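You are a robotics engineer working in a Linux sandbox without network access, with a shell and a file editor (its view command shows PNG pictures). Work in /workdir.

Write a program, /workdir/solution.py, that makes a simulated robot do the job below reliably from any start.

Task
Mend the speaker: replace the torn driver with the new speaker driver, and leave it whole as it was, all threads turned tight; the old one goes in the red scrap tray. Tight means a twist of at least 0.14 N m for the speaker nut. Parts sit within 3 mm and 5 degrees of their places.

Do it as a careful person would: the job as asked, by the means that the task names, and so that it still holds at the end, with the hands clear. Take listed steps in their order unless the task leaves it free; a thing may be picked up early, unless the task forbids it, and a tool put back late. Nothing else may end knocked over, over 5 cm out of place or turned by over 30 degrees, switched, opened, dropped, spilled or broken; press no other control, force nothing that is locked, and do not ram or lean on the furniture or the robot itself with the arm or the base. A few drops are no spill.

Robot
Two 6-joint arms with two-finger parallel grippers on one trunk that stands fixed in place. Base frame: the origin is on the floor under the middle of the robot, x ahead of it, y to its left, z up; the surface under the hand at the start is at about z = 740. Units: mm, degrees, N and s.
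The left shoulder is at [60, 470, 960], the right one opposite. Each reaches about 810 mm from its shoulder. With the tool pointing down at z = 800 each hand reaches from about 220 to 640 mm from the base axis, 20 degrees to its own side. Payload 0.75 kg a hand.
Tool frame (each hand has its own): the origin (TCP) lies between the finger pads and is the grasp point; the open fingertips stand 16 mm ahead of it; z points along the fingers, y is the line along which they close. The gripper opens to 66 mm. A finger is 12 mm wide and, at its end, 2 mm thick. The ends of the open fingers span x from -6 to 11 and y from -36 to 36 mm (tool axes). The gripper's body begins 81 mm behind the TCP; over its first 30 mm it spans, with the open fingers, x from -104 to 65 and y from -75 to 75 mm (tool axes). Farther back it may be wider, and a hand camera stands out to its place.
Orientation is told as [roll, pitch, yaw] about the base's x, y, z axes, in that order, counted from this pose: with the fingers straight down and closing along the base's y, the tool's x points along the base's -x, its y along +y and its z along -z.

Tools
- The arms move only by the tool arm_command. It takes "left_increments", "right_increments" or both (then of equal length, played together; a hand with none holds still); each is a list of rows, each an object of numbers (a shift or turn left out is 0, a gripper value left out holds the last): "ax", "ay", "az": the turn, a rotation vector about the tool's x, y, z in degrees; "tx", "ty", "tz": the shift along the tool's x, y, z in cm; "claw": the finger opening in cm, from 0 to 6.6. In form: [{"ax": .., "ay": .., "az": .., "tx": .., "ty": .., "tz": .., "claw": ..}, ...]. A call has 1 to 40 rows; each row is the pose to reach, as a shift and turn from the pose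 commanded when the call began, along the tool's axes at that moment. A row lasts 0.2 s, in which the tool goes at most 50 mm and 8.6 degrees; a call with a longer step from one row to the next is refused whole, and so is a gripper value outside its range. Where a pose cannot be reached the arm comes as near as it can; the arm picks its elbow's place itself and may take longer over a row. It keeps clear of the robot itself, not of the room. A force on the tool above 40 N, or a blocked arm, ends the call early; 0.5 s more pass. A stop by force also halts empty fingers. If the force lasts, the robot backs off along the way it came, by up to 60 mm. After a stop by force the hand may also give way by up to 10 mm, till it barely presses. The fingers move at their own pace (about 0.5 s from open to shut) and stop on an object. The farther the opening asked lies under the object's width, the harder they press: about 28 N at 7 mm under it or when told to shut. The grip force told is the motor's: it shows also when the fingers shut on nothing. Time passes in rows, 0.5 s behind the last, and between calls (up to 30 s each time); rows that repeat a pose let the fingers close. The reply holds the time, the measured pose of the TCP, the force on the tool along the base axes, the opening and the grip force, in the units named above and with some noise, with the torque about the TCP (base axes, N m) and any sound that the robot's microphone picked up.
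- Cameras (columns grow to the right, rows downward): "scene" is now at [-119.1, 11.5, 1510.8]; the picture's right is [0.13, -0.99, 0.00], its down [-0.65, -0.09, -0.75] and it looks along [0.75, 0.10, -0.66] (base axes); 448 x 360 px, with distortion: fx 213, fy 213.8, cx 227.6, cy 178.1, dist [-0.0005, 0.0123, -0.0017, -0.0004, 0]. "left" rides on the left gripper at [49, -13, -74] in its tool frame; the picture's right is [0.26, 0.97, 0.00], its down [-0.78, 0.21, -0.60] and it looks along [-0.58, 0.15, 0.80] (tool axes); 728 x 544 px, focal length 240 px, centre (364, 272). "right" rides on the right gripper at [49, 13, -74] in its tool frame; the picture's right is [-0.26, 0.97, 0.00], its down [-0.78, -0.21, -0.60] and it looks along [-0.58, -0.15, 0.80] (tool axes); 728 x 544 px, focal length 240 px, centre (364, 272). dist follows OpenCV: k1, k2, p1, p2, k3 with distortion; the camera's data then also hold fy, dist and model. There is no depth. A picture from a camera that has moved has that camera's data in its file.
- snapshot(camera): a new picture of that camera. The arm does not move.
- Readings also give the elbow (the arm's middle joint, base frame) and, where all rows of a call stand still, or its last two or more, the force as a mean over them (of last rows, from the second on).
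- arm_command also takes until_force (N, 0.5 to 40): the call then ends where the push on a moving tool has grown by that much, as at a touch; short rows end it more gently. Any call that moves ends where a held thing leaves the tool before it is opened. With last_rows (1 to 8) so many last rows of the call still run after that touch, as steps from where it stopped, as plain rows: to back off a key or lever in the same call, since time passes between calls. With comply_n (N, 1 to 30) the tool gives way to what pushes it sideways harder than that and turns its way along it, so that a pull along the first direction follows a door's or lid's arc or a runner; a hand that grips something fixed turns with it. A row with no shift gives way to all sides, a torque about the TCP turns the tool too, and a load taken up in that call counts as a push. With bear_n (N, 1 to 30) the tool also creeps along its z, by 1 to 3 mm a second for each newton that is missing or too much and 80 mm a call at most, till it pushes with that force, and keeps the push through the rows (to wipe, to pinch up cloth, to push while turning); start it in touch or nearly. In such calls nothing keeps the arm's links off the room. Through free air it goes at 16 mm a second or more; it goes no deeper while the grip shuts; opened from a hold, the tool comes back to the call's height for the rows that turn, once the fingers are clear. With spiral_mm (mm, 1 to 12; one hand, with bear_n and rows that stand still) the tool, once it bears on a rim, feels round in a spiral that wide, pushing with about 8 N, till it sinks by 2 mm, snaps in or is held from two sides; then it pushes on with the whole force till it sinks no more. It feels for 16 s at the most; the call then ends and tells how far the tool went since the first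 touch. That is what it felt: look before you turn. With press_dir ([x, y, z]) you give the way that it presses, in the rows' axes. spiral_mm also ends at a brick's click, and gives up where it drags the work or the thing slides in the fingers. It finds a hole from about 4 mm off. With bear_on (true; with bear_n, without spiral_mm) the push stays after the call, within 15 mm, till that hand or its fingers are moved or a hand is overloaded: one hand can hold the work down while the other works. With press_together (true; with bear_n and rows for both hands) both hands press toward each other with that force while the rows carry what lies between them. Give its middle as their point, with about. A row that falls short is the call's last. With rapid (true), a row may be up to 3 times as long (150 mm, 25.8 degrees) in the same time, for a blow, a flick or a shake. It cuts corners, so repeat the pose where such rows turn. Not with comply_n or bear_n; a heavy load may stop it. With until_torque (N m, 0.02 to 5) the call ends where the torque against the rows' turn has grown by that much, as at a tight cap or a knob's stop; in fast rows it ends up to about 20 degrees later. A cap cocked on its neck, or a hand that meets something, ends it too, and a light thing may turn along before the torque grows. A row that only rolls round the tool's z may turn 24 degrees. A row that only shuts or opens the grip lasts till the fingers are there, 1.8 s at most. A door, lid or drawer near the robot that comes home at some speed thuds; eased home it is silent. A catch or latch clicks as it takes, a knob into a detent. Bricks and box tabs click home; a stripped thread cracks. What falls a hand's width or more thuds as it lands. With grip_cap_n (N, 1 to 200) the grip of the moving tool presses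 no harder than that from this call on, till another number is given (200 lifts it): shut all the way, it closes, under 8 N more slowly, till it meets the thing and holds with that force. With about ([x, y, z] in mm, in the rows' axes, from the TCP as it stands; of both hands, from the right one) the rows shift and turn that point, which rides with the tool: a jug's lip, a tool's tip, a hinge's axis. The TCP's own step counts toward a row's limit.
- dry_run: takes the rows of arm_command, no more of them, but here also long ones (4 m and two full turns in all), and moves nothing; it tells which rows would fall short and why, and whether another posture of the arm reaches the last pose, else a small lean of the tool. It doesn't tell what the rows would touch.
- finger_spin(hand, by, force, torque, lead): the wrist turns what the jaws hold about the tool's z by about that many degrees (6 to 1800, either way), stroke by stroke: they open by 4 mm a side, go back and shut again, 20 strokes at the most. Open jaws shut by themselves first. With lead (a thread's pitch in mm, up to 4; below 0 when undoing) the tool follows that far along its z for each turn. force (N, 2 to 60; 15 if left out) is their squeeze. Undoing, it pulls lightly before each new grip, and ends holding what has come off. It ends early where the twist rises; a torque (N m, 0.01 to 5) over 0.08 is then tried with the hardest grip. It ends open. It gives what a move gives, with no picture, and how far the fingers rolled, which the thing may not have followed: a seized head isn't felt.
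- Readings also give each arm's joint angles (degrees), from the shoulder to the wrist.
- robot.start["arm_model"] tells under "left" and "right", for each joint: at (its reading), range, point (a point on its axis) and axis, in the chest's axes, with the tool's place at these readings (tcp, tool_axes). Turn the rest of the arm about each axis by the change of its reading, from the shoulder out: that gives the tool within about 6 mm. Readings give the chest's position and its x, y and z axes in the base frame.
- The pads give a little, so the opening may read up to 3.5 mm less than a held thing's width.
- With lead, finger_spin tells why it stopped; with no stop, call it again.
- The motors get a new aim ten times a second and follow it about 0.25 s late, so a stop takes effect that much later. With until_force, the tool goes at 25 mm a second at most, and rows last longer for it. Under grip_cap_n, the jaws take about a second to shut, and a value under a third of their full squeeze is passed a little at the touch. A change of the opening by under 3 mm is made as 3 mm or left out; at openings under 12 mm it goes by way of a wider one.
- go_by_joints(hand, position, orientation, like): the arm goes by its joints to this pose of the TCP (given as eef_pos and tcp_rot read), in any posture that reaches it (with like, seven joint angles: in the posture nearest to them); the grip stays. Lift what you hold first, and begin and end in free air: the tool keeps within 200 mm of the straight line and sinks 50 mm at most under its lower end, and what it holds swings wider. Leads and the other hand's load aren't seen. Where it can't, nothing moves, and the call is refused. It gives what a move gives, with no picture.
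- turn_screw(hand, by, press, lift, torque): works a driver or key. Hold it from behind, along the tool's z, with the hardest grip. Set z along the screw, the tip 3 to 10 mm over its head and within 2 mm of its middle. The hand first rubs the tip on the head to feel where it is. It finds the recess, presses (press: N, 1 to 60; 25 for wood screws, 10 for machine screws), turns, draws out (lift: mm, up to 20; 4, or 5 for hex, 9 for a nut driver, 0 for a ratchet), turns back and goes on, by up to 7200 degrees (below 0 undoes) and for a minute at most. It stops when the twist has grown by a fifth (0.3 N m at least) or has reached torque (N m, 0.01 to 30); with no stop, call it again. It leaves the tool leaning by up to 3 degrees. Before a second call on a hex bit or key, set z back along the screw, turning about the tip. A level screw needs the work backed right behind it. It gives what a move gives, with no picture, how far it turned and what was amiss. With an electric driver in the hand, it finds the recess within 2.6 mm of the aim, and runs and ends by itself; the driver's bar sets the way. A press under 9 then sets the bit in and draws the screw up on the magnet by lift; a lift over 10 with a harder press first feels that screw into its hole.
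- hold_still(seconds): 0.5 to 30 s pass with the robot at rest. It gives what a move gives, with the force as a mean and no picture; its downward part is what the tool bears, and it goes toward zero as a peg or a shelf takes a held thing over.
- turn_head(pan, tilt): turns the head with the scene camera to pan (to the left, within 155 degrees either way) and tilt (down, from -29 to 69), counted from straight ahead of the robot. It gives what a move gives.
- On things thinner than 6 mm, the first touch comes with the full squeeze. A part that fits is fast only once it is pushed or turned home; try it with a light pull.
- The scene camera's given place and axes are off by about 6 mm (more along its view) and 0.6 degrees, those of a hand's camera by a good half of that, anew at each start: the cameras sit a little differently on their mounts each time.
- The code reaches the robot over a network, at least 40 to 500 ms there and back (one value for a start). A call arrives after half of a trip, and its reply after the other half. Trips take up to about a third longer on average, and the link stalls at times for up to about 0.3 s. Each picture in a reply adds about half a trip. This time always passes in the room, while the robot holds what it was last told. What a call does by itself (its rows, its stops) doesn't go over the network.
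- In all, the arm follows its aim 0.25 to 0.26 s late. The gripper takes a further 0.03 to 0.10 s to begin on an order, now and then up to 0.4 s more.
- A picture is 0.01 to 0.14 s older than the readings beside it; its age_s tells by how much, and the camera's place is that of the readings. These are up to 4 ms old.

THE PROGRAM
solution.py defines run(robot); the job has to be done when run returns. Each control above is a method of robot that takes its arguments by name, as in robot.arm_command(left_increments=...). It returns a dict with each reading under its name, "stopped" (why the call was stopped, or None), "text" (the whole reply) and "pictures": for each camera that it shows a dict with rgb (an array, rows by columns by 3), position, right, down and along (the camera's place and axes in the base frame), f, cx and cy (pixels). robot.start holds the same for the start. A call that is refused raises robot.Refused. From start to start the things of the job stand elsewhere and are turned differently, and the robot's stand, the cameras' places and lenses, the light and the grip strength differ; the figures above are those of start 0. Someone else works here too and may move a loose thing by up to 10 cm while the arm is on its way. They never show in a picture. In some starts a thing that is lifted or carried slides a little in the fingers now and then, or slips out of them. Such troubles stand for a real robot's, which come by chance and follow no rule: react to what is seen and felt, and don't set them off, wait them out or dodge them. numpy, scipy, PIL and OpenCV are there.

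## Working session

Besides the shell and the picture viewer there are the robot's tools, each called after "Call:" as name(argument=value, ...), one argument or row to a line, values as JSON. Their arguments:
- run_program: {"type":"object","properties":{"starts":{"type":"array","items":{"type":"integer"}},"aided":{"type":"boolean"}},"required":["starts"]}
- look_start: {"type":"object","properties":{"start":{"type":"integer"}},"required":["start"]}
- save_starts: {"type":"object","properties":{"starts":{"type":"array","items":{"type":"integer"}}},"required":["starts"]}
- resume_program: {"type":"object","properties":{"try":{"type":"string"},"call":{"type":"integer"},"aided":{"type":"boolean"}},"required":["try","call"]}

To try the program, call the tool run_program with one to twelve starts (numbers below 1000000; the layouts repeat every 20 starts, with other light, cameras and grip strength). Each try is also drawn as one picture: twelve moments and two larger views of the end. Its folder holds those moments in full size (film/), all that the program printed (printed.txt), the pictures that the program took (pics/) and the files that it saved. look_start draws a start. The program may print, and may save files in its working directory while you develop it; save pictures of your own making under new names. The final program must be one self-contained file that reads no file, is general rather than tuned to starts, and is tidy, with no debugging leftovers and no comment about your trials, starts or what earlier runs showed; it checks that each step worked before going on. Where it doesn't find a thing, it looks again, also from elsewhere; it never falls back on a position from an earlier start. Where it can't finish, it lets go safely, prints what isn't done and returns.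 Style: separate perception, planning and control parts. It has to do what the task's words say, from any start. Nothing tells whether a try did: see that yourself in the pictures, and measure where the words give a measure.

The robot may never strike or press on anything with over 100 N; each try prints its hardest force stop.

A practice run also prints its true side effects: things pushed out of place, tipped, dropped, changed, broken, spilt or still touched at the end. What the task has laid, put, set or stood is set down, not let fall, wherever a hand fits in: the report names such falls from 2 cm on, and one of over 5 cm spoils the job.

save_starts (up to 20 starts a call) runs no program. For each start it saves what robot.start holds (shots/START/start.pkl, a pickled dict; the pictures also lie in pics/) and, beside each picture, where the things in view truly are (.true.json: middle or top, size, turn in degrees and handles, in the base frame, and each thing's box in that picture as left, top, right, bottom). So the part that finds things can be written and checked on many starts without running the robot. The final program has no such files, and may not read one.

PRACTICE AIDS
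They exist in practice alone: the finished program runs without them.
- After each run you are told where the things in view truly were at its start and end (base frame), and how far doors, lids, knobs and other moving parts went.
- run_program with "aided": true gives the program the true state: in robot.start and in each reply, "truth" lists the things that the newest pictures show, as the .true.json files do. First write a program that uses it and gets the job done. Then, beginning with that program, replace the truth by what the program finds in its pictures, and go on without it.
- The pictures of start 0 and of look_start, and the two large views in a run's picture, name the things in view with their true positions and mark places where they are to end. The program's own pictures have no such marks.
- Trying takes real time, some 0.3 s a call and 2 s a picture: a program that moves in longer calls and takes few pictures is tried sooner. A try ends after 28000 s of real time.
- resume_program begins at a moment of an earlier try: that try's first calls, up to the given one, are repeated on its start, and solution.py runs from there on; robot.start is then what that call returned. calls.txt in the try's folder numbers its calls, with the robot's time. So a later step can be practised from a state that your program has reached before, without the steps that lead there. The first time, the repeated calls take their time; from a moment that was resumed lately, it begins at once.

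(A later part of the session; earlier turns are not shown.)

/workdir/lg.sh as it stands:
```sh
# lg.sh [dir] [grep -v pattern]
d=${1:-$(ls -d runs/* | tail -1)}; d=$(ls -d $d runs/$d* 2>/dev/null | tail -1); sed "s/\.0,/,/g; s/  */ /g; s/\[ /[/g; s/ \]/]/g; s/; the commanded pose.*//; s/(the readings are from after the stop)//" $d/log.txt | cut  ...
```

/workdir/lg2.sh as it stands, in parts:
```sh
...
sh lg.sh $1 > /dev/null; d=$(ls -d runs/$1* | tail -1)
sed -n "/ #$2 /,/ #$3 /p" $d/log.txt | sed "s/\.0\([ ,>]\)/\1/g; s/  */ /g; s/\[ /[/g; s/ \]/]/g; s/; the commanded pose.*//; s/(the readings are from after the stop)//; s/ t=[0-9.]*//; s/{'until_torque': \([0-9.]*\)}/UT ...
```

```bash
cd /workdir && sh lg.sh 030_start29 | sed -n '/STEP 4/,$p' | grep -v '^ at \|^ settle\|proud\|XERR' | sed 's/ lag=\[[^]]*\]//; s/ T=\[[^]]*\]//; s/ t=[0-9.]*//; s/<nut 308[^>]*>//' | sed -n '/PULL/,$p' | cut -c1-190 | head -70
```

```text
PULL 6.5 [1.5 -1.3 -1.4]
SEE 20 l nut n=22 share=1.00 held [-0.3 -0.1 0.1 -0. -0.1 0.]
 l #189 n=22 p=[322.2 148.3 864.7] q6=133 F=[1.6 -0.9 -1.1] w=20.4 g=32.8 <body 340.0 79.0 789.0 y-82.0 t0> <nut 331.0 145.0 853.0 y-82.0 t1> 
 l #190 n=7 p=[327.2 70.2 897.9] q6=146 F=[-0.3 1.5 -0.4] w=0.0 g=25.5 stopped in row 7 (left hand): the held thing left the tool <body 340.0 79.0 789.0 y-82.0 t0> <nut 338.0 105.0 815.0 y-6
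TROUBLE the nut slipped out of the fingers 
 l #191 n=2 p=[329.7 47.8 916.2] q6=149 F=[-3.8 5.9 -1.1] w=65.6 g=0.0 <body 340.0 79.0 789.0 y-82.0 t0> <nut 338.0 105.0 815.0 y-61.0 t0> 
SEE 21 l speaker n=141 share=0.99 step [2.6 1.4 -0.3 -0. -0. 3.4] surprise 0
SEE 22 l nut n=30 share=0.90 part [-41.1 -2.8 -14.1 -6.3 5.6 -0.3]
 l #193 n=3 p=[332.3 94. 949.5] q6=149 F=[4. -5.2 -0.4] w=65.6 g=0.0 <body 340.0 79.0 789.0 y-82.0 t0> <nut 338.0 105.0 815.0 y-61.0 t0> 
SEE 23 l speaker n=142 share=1.00 step [0.2 0.1 -0. 0.2 -0. -0.] surprise 1
SEE 24 l nut n=24 share=1.00 part [-44.2 -4.7 -1.4 -9.9 -9.7 0.5]
 l #195 n=26 p=[311.6 122.3 900.9] q6=10 F=[-1. 0. 1.3] w=65.6 g=0.1 <body 340.0 79.0 789.0 y-82.0 t0> <nut 338.0 105.0 815.0 y-61.0 t0> 
SEE 25 l speaker n=131 share=0.92 step [0.6 2.5 0.7 -0.1 -0.9 0.] surprise 8
 l #197 n=3 p=[328.5 102.8 848.8] q6=11 F=[-2.7 4.8 1.3] w=37.6 g=0.1 <body 340.0 79.0 789.0 y-82.0 t0> <nut 338.0 105.0 815.0 y-61.0 t0> 
SEE 26 l speaker n=95 share=0.81 step [1.2 0.6 -0.5 -0.2 -0.7 0.] surprise 7
 l #199 n=20 p=[330.8 99.6 853.8] q6=10 F=[-0.4 0.2 -0.7] w=37.6 g=0.1 <body 340.0 79.0 789.0 y-82.0 t0> <nut 338.0 105.0 815.0 y-61.0 t0>
 l #200 n=19 p=[329.9 99.7 856.3] q6=11 F=[1. -1.1 -1.1] w=37.6 g=0.1 <body 340.0 79.0 789.0 y-82.0 t0> <nut 338.0 105.0 815.0 y-61.0 t0>
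 l #201 n=24 p=[330.3 97.8 840.7] q6=11 F=[0.6 -0.4 2.8] w=37.6 g=0.0 <body 340.0 79.0 789.0 y-82.0 t0> <nut 338.0 105.0 815.0 y-61.0 t0>
 l #202 n=20 p=[329.9 98. 840.4] q6=11 F=[-1.3 0.2 6.1] w=37.6 g=0.0 <body 340.0 79.0 789.0 y-82.0 t0> <nut 338.0 105.0 815.0 y-61.0 t0>
 l #203 n=20 p=[330. 98.1 840.2] q6=11 F=[-0.4 -1.8 10.2] w=37.4 g=0.1 <body 340.0 79.0 789.0 y-82.0 t0> <nut 338.0 105.0 815.0 y-61.0 t0>
 l #204 n=20 p=[330.1 98.2 840.2] q6=11 F=[-2.2 1. 11.] w=37.6 g=0.1 <body 340.0 79.0 789.0 y-82.0 t0> <nut 338.0 105.0 815.0 y-61.0 t0>
 l #205 n=2 p=[329. 97.4 836.5] q6=11 F=[-0.6 -1.9 7.3] w=0.0 g=22.5 <body 340.0 79.0 789.0 y-82.0 t0> <nut 341.0 110.0 815.0 y-54.0 t0>
 l #206 n=2 p=[334.6 102.3 836.1] q6=11 F=[-1.9 4.1 8.5] w=37.6 g=0.1 <body 339.0 78.0 789.0 y-82.0 t0> <nut 338.0 107.0 815.0 y-52.0 t0>
 l #207 n=4 p=[331.9 106.6 847.2] q6=11 F=[-0.9 -0.8 -3.] w=38.0 g=0.0 <body 339.0 78.0 789.0 y-82.0 t0> <nut 338.0 107.0 815.0 y-52.0 t0>
TROUBLE the fingers did not get the nut 
 l #208 n=2 p=[331.9 106.7 843.7] q6=11 F=[0.6 -2.1 1.] w=54.0 g=0.1 <body 339.0 78.0 789.0 y-82.0 t0> <nut 338.0 107.0 815.0 y-52.0 t0>
 l #209 n=3 p=[329.3 110.4 862.4] q6=10 F=[-0.3 -0.6 -3.] w=54.0 g=0.1 <body 339.0 78.0 789.0 y-82.0 t0> <nut 338.0 107.0 815.0 y-52.0 t0>
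 l #210 n=3 p=[313.8 124.1 900.] q6=10 F=[4.2 -5.1 0.2] w=66.0 g=0.1 <body 339.0 78.0 789.0 y-82.0 t0> <nut 338.0 107.0 815.0 y-52.0 t0>
SEE 27 l speaker n=120 share=0.89 step [0.1 -1.6 0.5 -0. -0.5 -0.] surprise 4
 l #212 n=3 p=[328. 101.1 846.5] q6=11 F=[-2.4 4.8 0.1] w=38.0 g=0.1 <body 339.0 78.0 789.0 y-82.0 t0> <nut 338.0 107.0 815.0 y-52.0 t0> 
SEE 28 l speaker n=97 share=0.75 step [0.9 -0. -0.3 -0.1 -0.3 -0.] surprise 2
 l #214 n=20 p=[329.8 101.6 846.8] q6=11 F=[0.8 -1. -0.5] w=38.0 g=0.1 <body 339.0 78.0 789.0 y-82.0 t0> <nut 338.0 107.0 815.0 y-52.0 t0>
 l #215 n=20 p=[328.8 101.3 852.5] q6=11 F=[1. -1.2 -0.4] w=38.0 g=0.1 <body 339.0 78.0 789.0 y-82.0 t0> <nut 338.0 107.0 815.0 y-52.0 t0>
 l #216 n=19 p=[328.4 99.7 853.8] q6=11 F=[2.3 -3.9 -0.8] w=38.0 g=0.1 <body 339.0 78.0 789.0 y-82.0 t0> <nut 338.0 107.0 815.0 y-52.0 t0>
 l #217 n=23 p=[329.8 99.2 840.5] q6=11 F=[-2. 2.6 4.] w=37.8 g=0.0 <body 339.0 78.0 789.0 y-82.0 t0> <nut 338.0 107.0 815.0 y-52.0 t0>
 l #218 n=20 p=[331. 100. 840.4] q6=11 F=[-1.5 3.3 4.2] w=37.6 g=0.0 <body 339.0 78.0 789.0 y-82.0 t0> <nut 338.0 107.0 815.0 y-52.0 t0>
 l #219 n=20 p=[332.7 99. 840.2] q6=11 F=[0. 1.4 8.1] w=37.6 g=0.1 <body 339.0 78.0 789.0 y-82.0 t0> <nut 338.0 107.0 815.0 y-52.0 t0>
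 l #220 n=20 p=[329.3 98.7 839.9] q6=11 F=[-1.2 3.1 10.1] w=37.6 g=0.2 <body 339.0 78.0 789.0 y-82.0 t0> <nut 338.0 107.0 815.0 y-52.0 t0>
 l #221 n=2 p=[325.4 96.5 836.5] q6=11 F=[-0.1 0.3 3.3] w=0.0 g=25.7 <body 339.0 78.0 789.0 y-82.0 t0> <nut 337.0 105.0 815.0 y-66.0 t0>
 l #222 n=2 p=[334.3 101.7 840.9] q6=11 F=[2.1 2.9 10.9] w=37.2 g=0.1 <body 339.0 78.0 789.0 y-82.0 t0> <nut 332.0 100.0 815.0 y-66.0 t1>
 l #223 n=4 p=[329.2 105.9 853.8] q6=11 F=[-0.2 0.5 -2.7] w=38.0 g=0.0 <body 339.0 78.0 789.0 y-82.0 t0> <nut 331.0 101.0 815.0 y-67.0 t0>
TROUBLE the fingers did not get the nut 
 l #224 n=2 p=[327. 107.5 850.7] q6=11 F=[0.3 -1.2 2.1] w=54.0 g=0.0 <body 339.0 78.0 789.0 y-82.0 t0> <nut 331.0 101.0 815.0 y-67.0 t0>
 l #225 n=3 p=[324.1 110.2 870.4] q6=10 F=[0.2 0.1 -3.2] w=54.0 g=0.0 <body 339.0 78.0 789.0 y-82.0 t0> <nut 331.0 101.0 815.0 y-67.0 t0>
 l #226 n=2 p=[308.1 121.1 899.4] q6=10 F=[3.7 -4.3 -1.1] w=66.0 g=0.1 <body 339.0 78.0 789.0 y-82.0 t0> <nut 331.0 101.0 815.0 y-67.0 t0>
SEE 29 l speaker n=135 share=0.92 step [-0.1 0.5 0.1 0.2 -0.8 0.] surprise 5
 l #228 n=3 p=[322.4 101. 848.1] q6=11 F=[-2.5 4.4 0.6] w=38.0 g=0.1 <body 339.0 78.0 789.0 y-82.0 t0> <nut 331.0 101.0 815.0 y-67.0 t0> 
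SEE 30 l speaker n=105 share=0.86 step [1.3 -0. -0.3 0.1 -0.7 0.] surprise 4
 l #230 n=20 p=[326.2 97.6 850.6] q6=11 F=[-0.3 0.7 0.] w=38.0 g=0.0 <body 339.0 78.0 789.0 y-82.0 t0> <nut 331.0 101.0 815.0 y-67.0 t0>
 l #231 n=19 p=[327.2 101.2 852.1] q6=11 F=[1.2 -2.7 -0.3] w=38.0 g=0.1 <body 339.0 78.0 789.0 y-82.0 t0> <nut 331.0 101.0 815.0 y-67.0 t0>
 l #232 n=19 p=[326. 99.9 853.7] q6=11 F=[-0.5 -0.1 -0.3] w=38.0 g=0.0 <body 339.0 78.0 789.0 y-82.0 t0> <nut 331.0 101.0 815.0 y-67.0 t0>
 l #233 n=23 p=[327. 96.8 840.3] q6=12 F=[0.5 0. 2.] w=37.8 g=0.0 <body 339.0 78.0 789.0 y-82.0 t0> <nut 332.0 101.0 815.0 y-67.0 t0>
 l #234 n=20 p=[327. 97.6 840.2] q6=11 F=[-2.9 3.1 6.9] w=37.8 g=0.2 <body 340.0 78.0 789.0 y-82.0 t0> <nut 332.0 101.0 815.0 y-67.0 t0>
 l #235 n=20 p=[326.9 97.8 840.2] q6=12 F=[-2.6 2.3 5.3] w=37.8 g=0.1 <body 340.0 78.0 789.0 y-82.0 t0> <nut 332.0 101.0 815.0 y-67.0 t0>
 l #236 n=20 p=[326.7 97.9 840.] q6=11 F=[0.6 -2.7 11.] w=37.8 g=0.0 <body 340.0 78.0 789.0 y-82.0 t0> <nut 332.0 102.0 815.0 y-67.0 t0>
 l #237 n=2 p=[325.7 99.8 836.6] q6=11 F=[0.8 -1.6 2.8] w=0.0 g=26.0 <body 340.0 78.0 789.0 y-82.0 t0> <nut 339.0 108.0 815.0 y-66.0 t0>
 l #238 n=2 p=[333.1 103.7 841.] q6=12 F=[0.4 3.2 9.] w=37.6 g=0.0 <body 340.0 78.0 789.0 y-82.0 t0> <nut 332.0 100.0 815.0 y-66.0 t0>
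 l #239 n=4 p=[329.8 108.3 854.8] q6=11 F=[0.4 -0.3 -2.6] w=38.0 g=0.0 <body 340.0 78.0 789.0 y-82.0 t0> <nut 331.0 102.0 815.0 y-67.0 t0>
TROUBLE the fingers did not get the nut 
 l #240 n=2 p=[328.1 110.4 851.3] q6=11 F=[0.7 -1.5 1.8] w=54.0 g=0.1 <body 340.0 78.0 789.0 y-82.0 t0> <nut 331.0 102.0 815.0 y-67.0 t0>
 l #241 n=3 p=[325. 115.1 871.5] q6=10 F=[0.2 -0.5 -2.6] w=54.0 g=0.1 <body 340.0 78.0 789.0 y-82.0 t0> <nut 331.0 102.0 815.0 y-67.0 t0>
 l #242 n=2 p=[308.7 124.6 899.2] q6=11 F=[4. -4.9 -0.3] w=66.0 g=0.1 <body 340.0 78.0 789.0 y-82.0 t0> <nut 331.0 102.0 815.0 y-67.0 t0>
SEE 31 l speaker n=125 share=0.91 step [0.6 0.2 0.1 0.2 -0.7 -0.] surprise 3
 l #244 n=3 p=[326.4 104. 844.4] q6=12 F=[-4.2 4. -0.1] w=38.0 g=0.1 <body 340.0 78.0 789.0 y-82.0 t0> <nut 331.0 102.0 815.0 y-67.0 t0> 
SEE 32 l speaker n=93 share=0.84 step [1.4 0.4 -0.4 0. -0.6 0.] surprise 5
 l #246 n=20 p=[328.5 99.4 850.2] q6=11 F=[1. -2.2 0.3] w=38.0 g=0.1 <body 340.0 78.0 789.0 y-82.0 t0> <nut 331.0 102.0 815.0 y-67.0 t0>
 l #247 n=19 p=[325.9 101.3 853.1] q6=11 F=[0.3 -0.8 -0.8] w=38.0 g=0.1 <body 340.0 78.0 789.0 y-82.0 t0> <nut 331.0 102.0 815.0 y-67.0 t0>
 l #248 n=23 p=[326.9 98.5 840.8] q6=12 F=[1. -2.4 3.6] w=37.8 g=0.1 <body 340.0 78.0 789.0 y-82.0 t0> <nut 331.0 102.0 815.0 y-67.0 t0>
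 l #249 n=20 p=[326.1 98.9 840.5] q6=12 F=[-2.5 3.3 6.1] w=37.8 g=0.1 <body 340.0 78.0 789.0 y-82.0 t0> <nut 331.0 102.0 815.0 y-67.0 t0>
 l #250 n=20 p=[327. 97.8 840.5] q6=12 F=[-0.9 0.1 7.8] w=37.8 g=0.1 <body 340.0 78.0 789.0 y-82.0 t0> <nut 331.0 102.0 815.0 y-67.0 t0>
```

```bash
cd /workdir && wc -l src/* && cat b.sh && cat src/05_debug.py src/10_geometry.py
```

```text
    80 src/05_debug.py
   196 src/10_geometry.py
   114 src/20_camera.py
   111 src/22_parts.py
    71 src/23_kit.py
   206 src/24_fit.py
   101 src/26_survey.py
   131 src/28_sight.py
   190 src/30_plan.py
   248 src/40_control.py
   204 src/44_mechanic.py
   501 src/48_repair.py
  2153 total
# b.sh [run dir] [step] [stop]
cd /workdir
cat src/10_geometry.py src/05_debug.py src/[2-5]*.py > solution.py
if [ -n "$1" ] && [ "$1" != "-" ]; then f=$(ls -d runs/$1*| head -1)/ck$(printf %02d $2).pkl; sed -i "s#^RESUME=None#RESUME='/workdir/$f'#" solution.py; echo $f; grep "==== STEP $2 " $(dirname $f)/log.txt; fi
if [ -n "$3" ]; then sed -i "s#^STOP=99#STOP=$3#" solution.py; fi
python3 -m py_compile solution.py
import pickle, time, os, traceback
_LOG = open('log.txt', 'w')
_T0 = time.time()
def note(*a):
    print(*a, file=_LOG); _LOG.flush()
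def extra(rep):
    return ' | '.join(l.split('; the commanded')[0] for l in rep['text'].split('\n') if not l.startswith(('left_', 'right_', 'chest', 'head pan', 'time:', 'stops so far')) and 'joints allow' not in l)
def things(rep):
    return [(t['name'].replace('speaker ',''), t['centre'], t['yaw'], t['tilt']) for t in rep.get('truth') or [] if 'centre' in t and not any(w in t['name'] for w in ('leaflet', 'board', 'tray'))]
np.set_printoptions(precision=2,suppress=True,linewidth=220)
_N=[0]
def show(view,hand,thing,outline,match,screens,text):
    _N[0]+=1;n=_N[0]
    note(f"SEE {n} {hand.side[0]} {thing.name} n={match.count} share={match.share:.2f} {text}")
    im=view.raw[0]['rgb'][:,:,::-1].copy()
    P,nn,s,f=edge_shifts(view,outline,match.pose,2.5,screens)
    if len(P):
        for q,a,b in zip(view.project(P),f,s): cv2.circle(im,(int(q[0]*8),int(q[1]*8)),9,(0,0,255) if not a else (0,255,0) if abs(b)<1 else (0,200,255),-1,cv2.LINE_AA,3)
    im=cv2.rotate(im,cv2.ROTATE_180);cv2.putText(im,f"{n} {thing.name} {match.share:.2f}",(5,22),0,0.7,(0,255,255),2)
    cv2.imwrite(f'see{n:03d}.jpg',im,[cv2.IMWRITE_JPEG_QUALITY,80])
def verify(view,hand,thing):
    name={'speaker':'speaker body','grille':'speaker grille','clamp plate':'driver clamp','nut':'speaker nut','new driver':'speaker driver'}.get(thing.name,thing.name)
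    T=[t for t in view.raw[2] or [] if t['name']==name and 'centre' in t]
    e=''
    if T:
        t=min(T,key=lambda t:np.linalg.norm(t['centre'][:2]-thing.pose.p[:2]));e=f"err {(thing.pose.p[:2]-t['centre'][:2]).round(1)} {0 if thing.round else wrap(thing.pose.yaw-t['yaw'],180):.1f}"
    note(f"    at {thing.pose.p.round(1)} {thing.pose.yaw:.1f} off {hand.offset.round(1)} {e}")
RESUME=None
STOP=99
_C=[0]
def calls(): return _C[0]
class Counted:
    def __init__(s,r):
        s.r=r;s.start=pickle.load(open(os.path.dirname(RESUME)+'/start.pkl','rb')) if RESUME else r.start;s.Refused=r.Refused
        pickle.dump(s.start,open('start.pkl','wb'))
    def __getattr__(s,k):
        f=getattr(s.r,k)
        def g(**a):
            rep=f(**a);_C[0]+=1;s.last=rep;return rep
        return g
class _P(pickle.Pickler):
    def persistent_id(s,o):
        if isinstance(o,Counted): return 'robot'
        if isinstance(o,type) and globals().get(o.__name__) is o and o.__module__==Pose.__module__: return o.__name__
        if isinstance(o,Outline):
            for k in ('CLOSED','PLATED','BARE','GRILLE','PLATE','NUT','DRIVER','TORN','TRAY'):
                if globals()[k] is o: return k
def restore(robot,repair):
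    if not RESUME: return 0,repair
    class U(pickle.Unpickler):
        def persistent_load(s,k): return robot if k=='robot' else globals()[k]
    i,c,n,r=U(open(RESUME,'rb')).load();_C[0]=c;_N[0]=n
    for k,v in vars(repair).items(): vars(r).setdefault(k,v)
    for a,b in zip(r.kit.things,repair.kit.things):
        for k,v in vars(b).items():
            if k in('tip_z','weight') or k not in vars(a): setattr(a,k,v)
    for a,b in zip(r.hands,repair.hands):
        for k,v in vars(b).items(): vars(a).setdefault(k,v)
    r.left.partner,r.right.partner=r.right,r.left
    for n in r.kit.nuts: n.outline=NUT
    return i,r
def checkpoint(i,first,name,repair):
    if i<first or i>STOP: return False
    WATCH[1:]={2:['speaker grille'],3:['speaker nut'],4:['speaker nut'],5:['driver clamp'],7:['torn driver'],8:['speaker driver'],9:['driver clamp'],10:['speaker nut','driver clamp'],11:['speaker nut','driver clamp'],12:['speaker nut','driver clamp'],13:['speaker grille']}.get(i,[])
    note(f"==== STEP {i} {name} call {calls()} real {time.time()-_T0:.0f} cpu {time.process_time():.0f}")
    with open(f'ck{i:02d}.pkl','wb') as f: _P(f).dump((i,calls(),_N[0],repair))
    return True
TNAME={'speaker':'speaker body','grille':'speaker grille','clamp plate':'driver clamp','nut':'speaker nut','new driver':'speaker driver'}
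def truth_now(rep,part):
    T=rep.robot.last.get('truth') or []
    B=[t for t in T if t['name']=='speaker body'];P=[t for t in T if t['name']==TNAME.get(part.name,part.name)]
    if not B or not P: return ''
    b=Pose.level([*B[0]['centre'][:2],BOARD],rep.kit.speaker.pose.yaw+wrap(B[0]['yaw']-rep.kit.speaker.pose.yaw,180))
    P=[(b.local(np.array(t['centre'])-UP*part.height/2)-part.seat.p,t) for t in P]
    d,t=min(P,key=lambda x:np.linalg.norm(x[0]))
    return f"true {d.round(1)} yaw {t['yaw']} tilt {t['tilt']} body {B[0]['centre']} {B[0]['yaw']} {B[0]['tilt']}"

WATCH=['speaker body']
def brief(rep):
    return ' '.join(f"<{t['name'].split()[-1]} {' '.join(str(round(v,1)) for v in t['centre'])} y{t['yaw']} t{t['tilt']}>" for t in rep.get('truth') or [] if t['name'] in WATCH and 'centre' in t)
"""Mend the speaker: open it, swap the torn driver for the new one and close it again.

Units are mm, degrees, N and s; places are in the robot's base frame.
"""
import cv2
import numpy as np
from scipy.optimize import least_squares
from scipy.spatial import ConvexHull
from scipy.spatial.transform import Rotation

# =============================================================================
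# Geometry
# =============================================================================

UP = np.array([0.0, 0.0, 1.0])
TOOL_DOWN = np.diag([-1.0, 1.0, -1.0])


class Trouble(Exception):
    """A step did not work."""


class Slipped(Trouble):
    """A thing has left the fingers at this place."""

    def __init__(self, thing, place):
        super().__init__(f"the {thing.name} slipped out of the fingers")
        self.thing, self.place = thing, place


def unit(v):
    v = np.asarray(v, float)
    return v / np.maximum(np.linalg.norm(v, axis=-1, keepdims=True), 1e-12)


def turn(vector):
    """Rotation matrix of a rotation vector in degrees."""
    return cv2.Rodrigues(np.radians(np.asarray(vector, float)))[0]


def turn_vector(matrix):
    return Rotation.from_matrix(matrix).as_rotvec(degrees=True)


def wrap(angle, period=360.0):
    return (angle + period / 2) % period - period / 2


class Pose:
    """A rigid placement: position p and axes R (as columns)."""

    def __init__(self, p=(0, 0, 0), R=None):
        self.p = np.array(p, float)
        self.R = np.eye(3) if R is None else np.array(R, float)

    @staticmethod
    def level(p, yaw=0.0):
        return Pose(p, turn(UP * yaw))

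    @property
    def yaw(self):
        return float(np.degrees(np.arctan2(self.R[1, 0], self.R[0, 0])))

    @property
    def tilt(self):
        return float(np.degrees(np.arccos(min(1.0, abs(self.R[2, 2])))))

    def __matmul__(self, other):
        return Pose(self.p + self.R @ other.p, self.R @ other.R)

    def inverse(self):
        return Pose(-self.R.T @ self.p, self.R.T)

    def apply(self, points):
        return np.asarray(points, float) @ self.R.T + self.p

    def local(self, points):
        return (np.asarray(points, float) - self.p) @ self.R

    def shifted(self, by):
        return Pose(self.p + by, self.R)

    def raised(self, by):
        return self.shifted(UP * by)

    def spun(self, by):
        return Pose(self.p, turn(UP * by) @ self.R)

    def moved(self, step):
        """Shifted by step[:3] and turned about its own origin by step[3:], in the outer axes."""
        return Pose(self.p + step[:3], turn(step[3:]) @ self.R)

    def step_to(self, other):
        return np.r_[other.p - self.p, turn_vector(other.R @ self.R.T)]


def tool_pose(p, yaw=0.0, lean=0.0):
    """Fingers down, turned by yaw; lean swings them forward, away from the camera's side."""
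    return Pose(p, turn(UP * yaw) @ turn([0, -lean, 0]) @ TOOL_DOWN)


class Solid:
    """A convex body, used to tell what it hides from a camera and what comes near it."""

    def __init__(self, corners, margin=0.0):
        self.planes = ConvexHull(np.asarray(corners, float)).equations - [0, 0, 0, margin]

    @staticmethod
    def box(half_x, half_y, bottom, top, margin=0.0):
        return Solid([(x, y, z) for x in (-half_x, half_x) for y in (-half_y, half_y)
                      for z in (bottom, top)], margin)

    @staticmethod
    def drum(radius, bottom, top, margin=0.0):
        angles = np.radians(np.arange(0, 360, 30))
        return Solid([(radius * np.cos(a), radius * np.sin(a), z) for a in angles
                      for z in (bottom, top)], margin)

    def gaps(self, pose, points):
        """About how far these points lie outside the body."""
        return (pose.local(points) @ self.planes[:, :3].T + self.planes[:, 3]).max(axis=-1)

    def hides(self, pose, eye, points):
        eye, points = pose.local(eye), pose.local(points)
        start = self.planes[:, :3] @ eye + self.planes[:, 3]
        rate = (points - eye) @ self.planes[:, :3].T
        rate[np.abs(rate) < 1e-9] = 1e-9
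        crossing = -start / rate
        enter = np.where(rate < 0, crossing, 0.0).max(axis=1)
        leave = np.where(rate > 0, crossing, 1.0).min(axis=1)
        return np.maximum(enter, 0.0) < np.minimum(leave, 1.0)


class Chain:
    """Kinematics of one arm, from the model that the robot tells."""

    JOINTS = [0, 1, 3, 4, 5, 6]

    def __init__(self, start, side):
        model = start["arm_model"][side]
        chest = Pose(start["chest position"], np.array(start["chest axes"], float).T)
        self.rest = np.array(model["at"], float)[self.JOINTS]
        self.limits = np.array(model["range"], float)[self.JOINTS]
        self.points = chest.apply(np.array(model["point"])[self.JOINTS])
        self.axes = unit(np.array(model["axis"])[self.JOINTS] @ chest.R.T)
        u, _, v = np.linalg.svd(chest.R @ np.array(model["tool_axes"]).T)
        self.tool = Pose(chest.apply(model["tcp"]), u @ v)
        self.shoulder = self.points[1]

    def forward(self, q):
        """The tool's pose and how it changes (mm, degrees) per degree of each joint."""
        R, p = np.eye(3), np.zeros(3)
        points, axes = np.zeros((6, 3)), np.zeros((6, 3))
        for i in range(6):
            points[i], axes[i] = R @ self.points[i] + p, R @ self.axes[i]
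            R = R @ turn(self.axes[i] * (q[i] - self.rest[i]))
            p = points[i] - R @ self.points[i]
        tool = Pose(p, R) @ self.tool
        return tool, np.vstack([np.radians(np.cross(axes, tool.p - points).T), axes.T])

    def pose(self, q):
        return self.forward(q)[0]

    def solve(self, pose, seed):
        """Joint angles near the seed for this pose, or None if there are none."""
        q = np.array(seed, float)
        for _ in range(40):
            tool, jacobian = self.forward(q)
            error = tool.step_to(pose)
            if np.abs(error).max() < 2e-3:
                return q
            step = np.linalg.solve(jacobian.T @ jacobian + 1e-4 * np.eye(6), jacobian.T @ error)
            q += step * min(1.0, 20.0 / np.abs(step).max())
        return None

    def wrist(self, pose):
        """The way from the shoulder to the wrist with the tool in this pose."""
        return pose.p - pose.R[:, 2] * np.linalg.norm(self.tool.p - self.points[4]) - self.shoulder

    def posture(self, pose):
        """The elbow-up posture for this pose, or None if it is out of reach."""
        wrist = self.wrist(pose)
        heading = np.degrees(np.arctan2(wrist[1], wrist[0])) * np.sign(self.axes[0, 2])
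        seed = np.array([heading, 20.0, 85.0, 0.0, 70.0, 0.0])
        twist = turn_vector(self.pose(seed).R.T @ pose.R)[2]
        seed[5] = twist * np.sign(self.axes[5] @ self.tool.R[:, 2])
        q = self.solve(pose, seed)
        if q is not None:
            q[[3, 5]] = wrap(q[[3, 5]])
        return q

    def slack(self, q):
        """Degrees that this posture keeps from the nearest joint limit."""
        if q is None:
            return -np.inf
        return float(min((q - self.limits[:, 0]).min(), (self.limits[:, 1] - q).min()))
```

```bash
cd /workdir && cat src/40_control.py
```

```text
# =============================================================================
# Control: one arm
# =============================================================================

JOINT_PLAY = np.array([0.30, 0.74, 0.22, 0.18, 0.18, 0.35])      # degrees that friction holds a joint back
JOINT_STIFFNESS = np.radians([60, 200, 180, 70, 55, 20])         # N m a degree
QUIVER_PHASES = np.radians([0, 90, 90, 180, 270, 45])


def eased(count):
    """Shares of a way that start and end gently."""
    shares = np.arange(1, count + 1) / count
    return 0.5 * shares + 0.5 * shares ** 2 * (3 - 2 * shares)


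class Hand:
    """Moves one arm. Poses given to it are true ones: it allows for the joints' misreading,
    for their friction and for their giving way under a load."""

    def __init__(self, robot, side):
        self.robot, self.side = robot, side
        self.chain = Chain(robot.start, side)
        self.q = np.array(robot.start[side + "_joint angles"], float)[Chain.JOINTS]
        self.offset = np.zeros(6)   # true joint angles less the read ones
        self.lag = np.zeros(6)      # commanded joint angles less the read ones
        self.lift = 0.0             # upward force that the hand is to exert
        self.friction = 1.0         # how much more than usual the joints stick in this posture
        self.held = None            # the thing in the fingers
        self.hold = None            # and its pose in the tool's frame
        self.partner = None         # the other hand
        self.absorb(robot.start)
        self.from_camera = told_pose(robot.start["pictures"][side]).inverse() @ self.pose

    def take_angles(self, tool, rough):
        """The tool's pose is told more finely than the joint angles, so these are worked out from it."""
        exact = self.chain.solve(tool, rough)
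        q = rough if exact is None or np.abs(exact - rough).max() > 1.5 else exact
        self.lag, self.q = self.lag - (q - self.q), q

    def absorb_picture(self, picture):
        self.take_angles(told_pose(picture) @ self.from_camera, self.q)

    def absorb(self, reply):
        """Takes over the readings of a reply."""
        side = self.side
        axes = Rotation.from_euler("xyz", reply[side + "_tcp_rot"], degrees=True).as_matrix()
        self.take_angles(Pose(reply[side + "_eef_pos"], axes @ TOOL_DOWN),
                         np.array(reply[side + "_joint angles"], float)[Chain.JOINTS])
        self.opening = float(reply[side + "_grip_width"])
        self.force = np.array(reply[side + "_force"], float)
        self.torque = np.array(reply[side + "_ft_torque"], float)
        self.stopped, self.text = reply["stopped"], reply["text"]
        if "commanded pose" in self.text:
            self.lag = np.zeros(6)

    @property
    def pose(self):
        return self.chain.pose(self.q + self.offset)

    @property
    def pads(self):
        """The point between the middles of the pads."""
        return self.pose.apply([PAD, 0, 0])

    @property
    def twist(self):
        """The torque that the last joint exerts clockwise, seen from above, with its friction."""
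        return float(-self.torque @ self.chain.pose(self.q).R[:, 2])

    @property
    def hang(self):
        """How far the hand, with what it holds, reaches down from the TCP."""
        return max(FINGERTIP, -(self.pose.R @ self.hold.p)[2]) if self.held else FINGERTIP

    def give(self, q):
        """The lag with which the joints exert one newton upward."""
        return np.degrees(self.chain.forward(q)[1][2]) / 1000 / JOINT_STIFFNESS

    def sag(self, q):
        return self.lift * self.give(q)

    def rows(self, commands, opening=None):
        """Rows for arm_command that lead through these commanded joint angles."""
        start = self.chain.pose(self.q + self.lag).inverse()
        rows = []
        for q in commands:
            step = start @ self.chain.pose(q)
            row = dict(zip(("tx", "ty", "tz", "ax", "ay", "az"),
                           map(float, np.r_[step.p / 10, turn_vector(step.R)])))
            if opening is not None:
                row["claw"] = float(np.clip(opening, 0, OPEN)) / 10
            rows.append(row)
        return rows

    def spaced(self, commands, scale):
        """Splits steps that are too long for one row; rapid rows may be longer by a scale."""
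        result, last = [], self.q + self.lag
        for q in commands:
            step = self.chain.pose(last).step_to(self.chain.pose(q))
            count = int(max(np.linalg.norm(step[:3]) / 44, np.linalg.norm(step[3:]) / 7.8,
                            np.abs(q - last).max() / 12) / scale) + 1
            result += [last + (q - last) * k / count for k in range(1, count + 1)]
            last = q
        return result

    def send(self, commands, opening=None, **options):
        """Plays commanded joint angles; False if the robot stopped before their end."""
        commands = self.spaced(commands, 3.0 if "rapid" in options else 1.0)
        for first in range(0, len(commands), 40):
            part = commands[first:first + 40]
            try:
                reply = self.robot.arm_command(**{self.side + "_increments": self.rows(part, opening)}, **options)
            except self.robot.Refused as refusal:
                raise Trouble(f"a move of the {self.side} arm was refused ({refusal})") from refusal
            self.lag = part[-1] - self.q
            self.absorb(reply)
            self.partner.absorb(reply)
            note(f"  {self.side[0]} #{calls()} t={reply['time']} n={len(part)} p={self.pose.p.round(1)} q6={self.q[5]:.0f} lag={self.lag.round(1)} F={self.force} T={self.torque} w={self.opening} g={reply[self.side + '_grasp_force']} {options or ''} {extra(reply)} {brief(reply)}")  # DBG
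            if self.held and ("left the tool" in self.text or self.opening < self.held.width - 7):
                thing, self.held, self.lift = self.held, None, 0.0
                raise Slipped(thing, self.pose @ self.hold)
            if "out of reach" in self.text and np.abs(self.lag).max() > 4:
                self.halt()
                raise Trouble(f"the {self.side} arm could not go its way")
            if self.stopped:
                break
        return not self.stopped

    def halt(self):
        """Takes the command back to where the joints are."""
        self.send([self.q + self.sag(self.q)])

    def within_reach(self, pose):
        """This pose, drawn towards the shoulder as far as need be."""
        wrist = self.chain.wrist(pose)
        too_far = np.linalg.norm(wrist[:2]) - np.sqrt(max(STRETCH ** 2 - wrist[2] ** 2, 0.0))
        return pose.shifted(-unit(wrist * [1, 1, 0]) * max(too_far, 0.0))

    def path(self, goals, pace):
        """Read joint angles, about pace mm apart, along the straight ways from pose to pose."""
        start, q, path = self.pose, self.q + self.offset, []
        for goal in goals:
            near = np.abs(start.step_to(goal)[3:]).max() < 15 and np.linalg.norm(goal.p - start.p) < 100
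            end = self.chain.solve(goal, q) if near else self.chain.posture(goal)
            if self.chain.slack(end) < 0:
                raise Trouble(f"the {self.side} hand cannot reach {goal.p.round()}")
            count = int(np.ceil(1.3 * max(np.linalg.norm(goal.p - start.p) / pace, np.abs(end - q).max() / 7, 0.5)))
            for share in eased(count):
                seed = q + (end - q) * share
                straight = self.chain.solve(Pose(start.p + (goal.p - start.p) * share, self.chain.pose(seed).R), seed)
                usable = self.chain.slack(straight) > 0 and np.abs(straight - seed).max() < 40
                path.append((straight if usable else seed) - self.offset)
            start, q = goal, end
        return path

    def led(self, path):
        """Commands that make the joints follow a path: each leads by its friction's play."""
        commands, last, lead = [], self.q, np.clip(self.lag - self.sag(self.q), -JOINT_PLAY, JOINT_PLAY)
        for q in path:
            moving = np.abs(q - last) > 0.03
            lead, last = np.where(moving, np.sign(q - last) * JOINT_PLAY, lead), np.where(moving, q, last)
            commands.append(q + self.sag(q) + lead)
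        return commands

    def reach(self, *goals, pace=30.0, opening=None):
        """Goes straight from pose to pose; the hand may touch something on the way."""
        if not self.send(self.led(self.path(goals, pace)), opening):
            raise Trouble(f"the {self.side} hand was stopped")

    def move(self, *goals, pace=30.0, opening=None):
        """The same through free air, where the joints cannot lag by much."""
        self.reach(*goals, pace=pace, opening=opening)
        sag = self.sag(self.q)
        self.lag = sag + np.clip(self.lag - sag, -2.2 * JOINT_PLAY, 2.2 * JOINT_PLAY)
        self.friction = 1.0

    def quivering(self, steps):
        """Commands for steps of joint angles, upward force and strength of quiver.

        Quivering frees the joints of their friction: they come to rest at their command, and yield to what guides them.
        """
        return [q + force * self.give(q) + strength * self.friction * JOINT_PLAY * np.sin(np.pi / 3 * k + QUIVER_PHASES)
                for k, (q, force, strength) in enumerate(steps)]

    def glide(self, goal, pace=1.6, calming=16, lift=None):
        """Goes to a pose quivering, changes there to exerting this upward force, and calms down."""
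        steps = [(q, self.lift, 1.7) for q in self.path([goal], pace)]
        end = steps[-1][0]
        if lift is not None:
            steps += [(end, force, 1.7) for force in np.linspace(self.lift, lift, 9)]
            self.lift = lift
        steps += [(end, self.lift, strength) for strength in (*np.linspace(1.7, 0.65, calming), 0, 0)]
        if not self.send(self.quivering(steps)):
            raise Trouble(f"the {self.side} hand was stopped")

    def learn_rest(self, kept):
        """At rest in free air, puts most of the lag that is left down to where the command truly stands."""
        sag = self.sag(self.q)
        self.lag = sag + kept * (self.lag - sag)

    def settle(self, goal, tolerance=1.0, pace=8.0):
        """Comes to rest at a pose, quivering harder as long as it falls short."""
        for attempt, kept in enumerate((0.2, 0.5, 0.5, 0.6)):
            self.friction = max(self.friction, 1 + 0.2 * (attempt - 1))
            self.glide(goal, pace)
            self.learn_rest(kept)
            error = self.pose.step_to(goal)
            note(f"    settle {error.round(1)}")  # DBG
            if np.linalg.norm(error[:2]) < tolerance + 0.7 * attempt and abs(error[2]) < 1.8 + 0.2 * attempt:
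                break

    def bear(self, lift, rows=3):
        """Changes the upward force that the hand exerts where it is."""
        before = self.sag(self.q)
        self.lift = lift
        change = self.sag(self.q) - before
        if not self.send([self.q + self.lag + change * (k + 1) / rows for k in range(rows)]):
            self.lift = self.partner.lift = 0.0
            raise Trouble(f"the {self.side} hand was stopped")

    def over(self, centre, angle):
        """Read joint angles with the tool upright, its pads round a point and its last joint at this angle."""
        q = np.r_[self.q[:5], angle] + self.offset
        axes = self.chain.pose(q).R
        axes = turn(np.degrees(np.cross(axes[:, 2], -UP))) @ axes
        return self.chain.solve(Pose(centre - PAD * axes[:, 0], axes), q) - self.offset

    def arc(self, centre, angle, pace):
        """The way, in steps of about pace degrees, on which the tool turns round a point to this angle."""
        angles = np.linspace(self.q[5], angle, int(abs(angle - self.q[5]) / pace) + 2)
        return [self.over(centre, step) for step in angles[1:]]

    def spin(self, centre, angle, rows=0, **options):
        """Turns the tool briskly round a point and calms down, in at least so many rows; False if it was stopped."""
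        path = self.arc(centre, angle, 21.0)
        path += path[-1:] * max(3, rows - len(path))
        strengths = np.outer([*np.linspace(1.7, 0.65, len(path) - 3), 0, 0, 0], [1, 1, 1, 1, 1, 0])
        return self.send(self.quivering(zip(path, [self.lift] * len(path), strengths)), rapid=True, **options)

    def roll(self, centre, angle, pace, rest=0, **options):
        """Turns the tool steadily round a point and rests for some rows; False if it was stopped."""
        path = self.arc(centre, angle, pace)
        return self.send([q + self.sag(q) for q in path + path[-1:] * rest], **options)

    def grip(self, opening):
        self.send([self.q + self.lag] * 2, opening)
```

```bash
cd /workdir && cat src/44_mechanic.py
```

```text
# =============================================================================
# Control: finding, taking and setting down
# =============================================================================

PARKING = {"left": tool_pose((340, 470, 1000)), "right": tool_pose((340, -470, 1000))}
HEAD_TURNS = [(8, 41), (-12, 46), (28, 46), (8, 58)]
TOUR = {"left": [(x, y) for x in (300, 440, 560) for y in (420, 150)],
        "right": [(x, y) for x in (300, 440, 560) for y in (-340, -110)]}


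class Mechanic:
    """The two hands, guided by the cameras."""

    def __init__(self, robot):
        self.robot, self.kit = robot, Kit()
        self.left, self.right = self.hands = [Hand(robot, side) for side in ("left", "right")]
        self.left.partner, self.right.partner = self.right, self.left
        self.survey = Survey(self.hands, self.kit.things)
        self.sight = Sight(robot, self.survey, self.kit)
        self.bench = None

    def nearest(self, point):
        return min(self.hands, key=lambda hand: np.linalg.norm(point - hand.chain.shoulder))

    def cross(self, hand, goal, opening=None):
        """Goes to a pose, over the things that stand in the way."""
        start = hand.pose
        floor = BOARD if hand.held is self.kit.speaker else BOARD + DRIVER_HEIGHT
        height = max(floor, skyline(self.kit, start.p, goal.p)) + hand.hang + 14
        corners = [hand.within_reach(pose.raised(height - pose.p[2])) for pose in (start, goal) if pose.p[2] < height - 2]
        direct = np.linalg.norm((goal.p - start.p)[:2]) < 6
        hand.move(*([] if direct else corners), goal, opening=opening)

    def park(self, hand):
        if np.linalg.norm(hand.pose.p - PARKING[hand.side].p) > 40:
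            self.cross(hand, PARKING[hand.side])

    def travel(self, hand, goal, opening=None):
        """Goes to a pose, with the other hand out of the way."""
        self.park(hand.partner)
        self.cross(hand, goal, opening)

    def glance(self, hand, thing, rise=160.0, spin=0.0, radius=150.0):
        """Looks for a thing from high over its place."""
        self.travel(hand, viewpoint(hand, thing.pose.p + UP * thing.height / 2, rise, spin), None if hand.held else OPEN)
        return self.sight.look(hand, thing, radius)

    def locate(self, thing, level=BOARD):
        """Finds a thing afresh: near its last place, else in the scene camera's pictures, else on a tour with the hands."""
        if thing.pose is not None:
            hand, last = self.nearest(thing.pose.p), thing.pose
            for rise, spin in ((160, 0), (200, 90), (200, -90)):
                self.survey.place(thing, last, 30.0)
                if self.glance(hand, thing, rise, spin):
                    return
        for pan, tilt in HEAD_TURNS if thing.width > 30 else ():
            for hand in self.hands:
                self.park(hand)
            self.robot.turn_head(pan=pan, tilt=tilt)
            if self.sight.spot(self.sight.overview(), thing, level) and self.glance(self.nearest(thing.pose.p), thing):
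                return
        for hand in self.hands:
            for x, y in TOUR[hand.side]:
                self.survey.place(thing, Pose.level((x, y, level), 90.0), 30.0)
                if self.glance(hand, thing, 200.0, radius=200.0):
                    return
        thing.pose = None
        raise Trouble(f"the {thing.name} was not found")

    def search(self, thing, place):
        """Finds a thing that has got away at this place: on the speaker, or round about."""
        kit, hand = self.kit, self.left
        kit.set_seated(thing, False)
        if thing.seat and kit.speaker.solid.gaps(kit.speaker.pose, [*place.p[:2], BOARD]) < thing.half[1] + 40:
            self.survey.loosen(kit.speaker, 3.0)
            for x, rise in ((-30, 170), (20, 200)):
                self.travel(hand, kit.speaker.pose @ tool_pose((x, 0, rise)), OPEN)
                view = self.sight.view(hand)
                self.sight.observe(hand, view, kit.speaker, 0)
                pose = self.sight.lodged(hand, view, thing, anywhere=True)
                if pose:
                    return kit.lodge(thing, pose)
        level = self.bench.level(place.p)
        self.survey.place(thing, Pose.level([*place.p[:2], level], place.yaw), 30.0)
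        self.locate(thing, level)

    def check(self, hand, thing):
        """Looks at a thing from where the hand is; if it does not show, searches it and breaks off the step."""
        if not self.sight.look(hand, thing):
            self.locate(thing, thing.pose.p[2])
            raise Trouble(f"the {thing.name} was not where it had been")

    def hover(self, hand, thing, grip):
        """Brings the open fingers over a thing, to right above this grip on it."""
        kit = self.kit
        anchor = thing if thing.pose else kit.speaker
        clear = thing.height - grip.p[2] + FINGERTIP + 9
        planned = kit.where(thing) @ grip
        back = 0 if anchor.round else 30 * unit(planned.R[:, 0] * [1, 1, 0])
        self.survey.loosen(anchor, 1.0)
        self.travel(hand, hand.within_reach(planned.raised(clear + 50).shifted(back)), OPEN)
        self.check(hand, anchor)
        for _ in range(3):
            goal = kit.where(thing) @ grip
            if np.abs(planned.step_to(goal)).max() > 35:
                raise Trouble(f"the {anchor.name} has been moved")
            hand.move(goal.raised(clear), opening=opening_for(thing))
            self.check(hand, anchor)
            if np.abs(goal.step_to(kit.where(thing) @ grip)).max() < 6:
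                return hand.settle((kit.where(thing) @ grip).raised(clear))
        raise Trouble(f"the {anchor.name} does not keep its place")

    def close_on(self, hand, thing, grip):
        """Lowers the hovering hand and shuts the fingers on a thing."""
        place = self.kit.where(thing)
        hand.settle(place @ grip, 2.5, 5.0)
        hand.grip(0)
        if not -5 < hand.opening - thing.width < 3:
            self.let_go(hand, thing)
            raise Trouble(f"the fingers did not get the {thing.name}")
        hand.held, hand.hold = thing, gripped_pose(thing, hand.pose.inverse() @ place)

    def let_go(self, hand, thing):
        """Opens the fingers and draws them up, clear of a thing."""
        hand.held, hand.lift = None, 0.0
        hand.send([hand.q] * 2, opening_for(thing))
        hand.reach(hand.pose.raised(thing.height - thing.tip_z + 14), pace=10.0)

    def take_up(self, hand, rise):
        """Looks how the gripped thing lies in the fingers, and lifts it off its place."""
        thing, start = hand.held, hand.pose
        self.sight.inspect(hand, self.sight.view(hand), standing=True)
        if thing.pose is None:
            self.kit.set_seated(thing, False)
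            self.survey.loosen(self.kit.speaker, 1.5)
        thing.pose = None
        hand.lift = thing.weight
        hand.glide(start.raised(rise), 4.0)
        if hand.pose.p[2] < start.p[2] + rise / 2:
            raise Trouble(f"the {thing.name} did not come up")

    def pick(self, carry):
        hand, thing = carry.hand, carry.thing
        self.hover(hand, thing, carry.grip)
        self.close_on(hand, thing, carry.grip)
        hand.hold = hand.hold @ Pose.level((0, 0, 0), -carry.spin)
        self.take_up(hand, 14.0 if thing.pose else 26.0)

    def put(self, hand, target):
        """Sets the held thing down at a target."""
        thing = hand.held
        self.travel(hand, (target @ hand.hold.inverse()).raised(14))
        self.sight.inspect(hand, self.sight.view(hand))
        hand.reach((target @ hand.hold.inverse()).raised(-4), pace=4.0)
        hand.bear(-1.5)
        self.survey.place(thing, Pose.level([*(hand.pose @ hand.hold).p[:2], target.p[2]], target.yaw), 2.0, hand)
        self.let_go(hand, thing)

    def shift(self, hand, thing, target):
        """Takes a thing to a target with this hand."""
        if hand.held is not thing:
            self.pick(plan_carry(self.kit, hand, thing, target))
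        self.put(hand, target)

    def hand_on(self, thing, taker, near):
        """Puts a thing on a free place near a point, where the taker can pick it up."""
        plan = plan_handing(self.bench, self.hands, thing, taker, near)
        if plan is None:
            raise Trouble(f"there is no place within reach for the {thing.name}")
        self.shift(plan[0], thing, plan[1])

    def fetch(self, hand, thing, target, into_speaker=False):
        """Gets a thing into a hand, gripped so that it can go to a target; first moves it within reach if need be."""
        if hand.held is thing:
            return
        if hand.partner.held is not thing and self.kit.where(thing) is None:
            self.locate(thing)
        if hand.partner.held is thing or plan_carry(self.kit, hand, thing, target, into_speaker) is None:
            self.hand_on(thing, hand, RELAY_PLACE)
        carry = plan_carry(self.kit, hand, thing, target, into_speaker)
        if carry is None:
            raise Trouble(f"the {thing.name} is out of reach")
        self.pick(carry)

    def free_hands(self):
        """After a trouble, eases both hands off whatever they touch; loose things stay in the fingers."""
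        for hand in self.hands:
            if hand.held and hand.held.seated:
                hand.held = None
            hand.lift = hand.held.weight if hand.held else 0.0
            if hand.pose.p[2] < BOARD + 125:
                hand.send([hand.q + hand.sag(hand.q)] * 2, None if hand.held else min(OPEN, max(hand.opening, 22) + 16))
                hand.move(hand.within_reach(hand.pose.raised(30)), pace=15.0)

    def lay_down(self, footprints=()):
        """Puts whatever the hands hold on free places nearby."""
        for hand in self.hands:
            if hand.held:
                place = self.bench.place(hand.held, hand.pose.p[:2], lambda pose: can_put(self.kit, hand, hand.held, pose), footprints)
                if place is None:
                    raise Trouble(f"there is no place within reach for the {hand.held.name}")
                self.put(hand, place)
```

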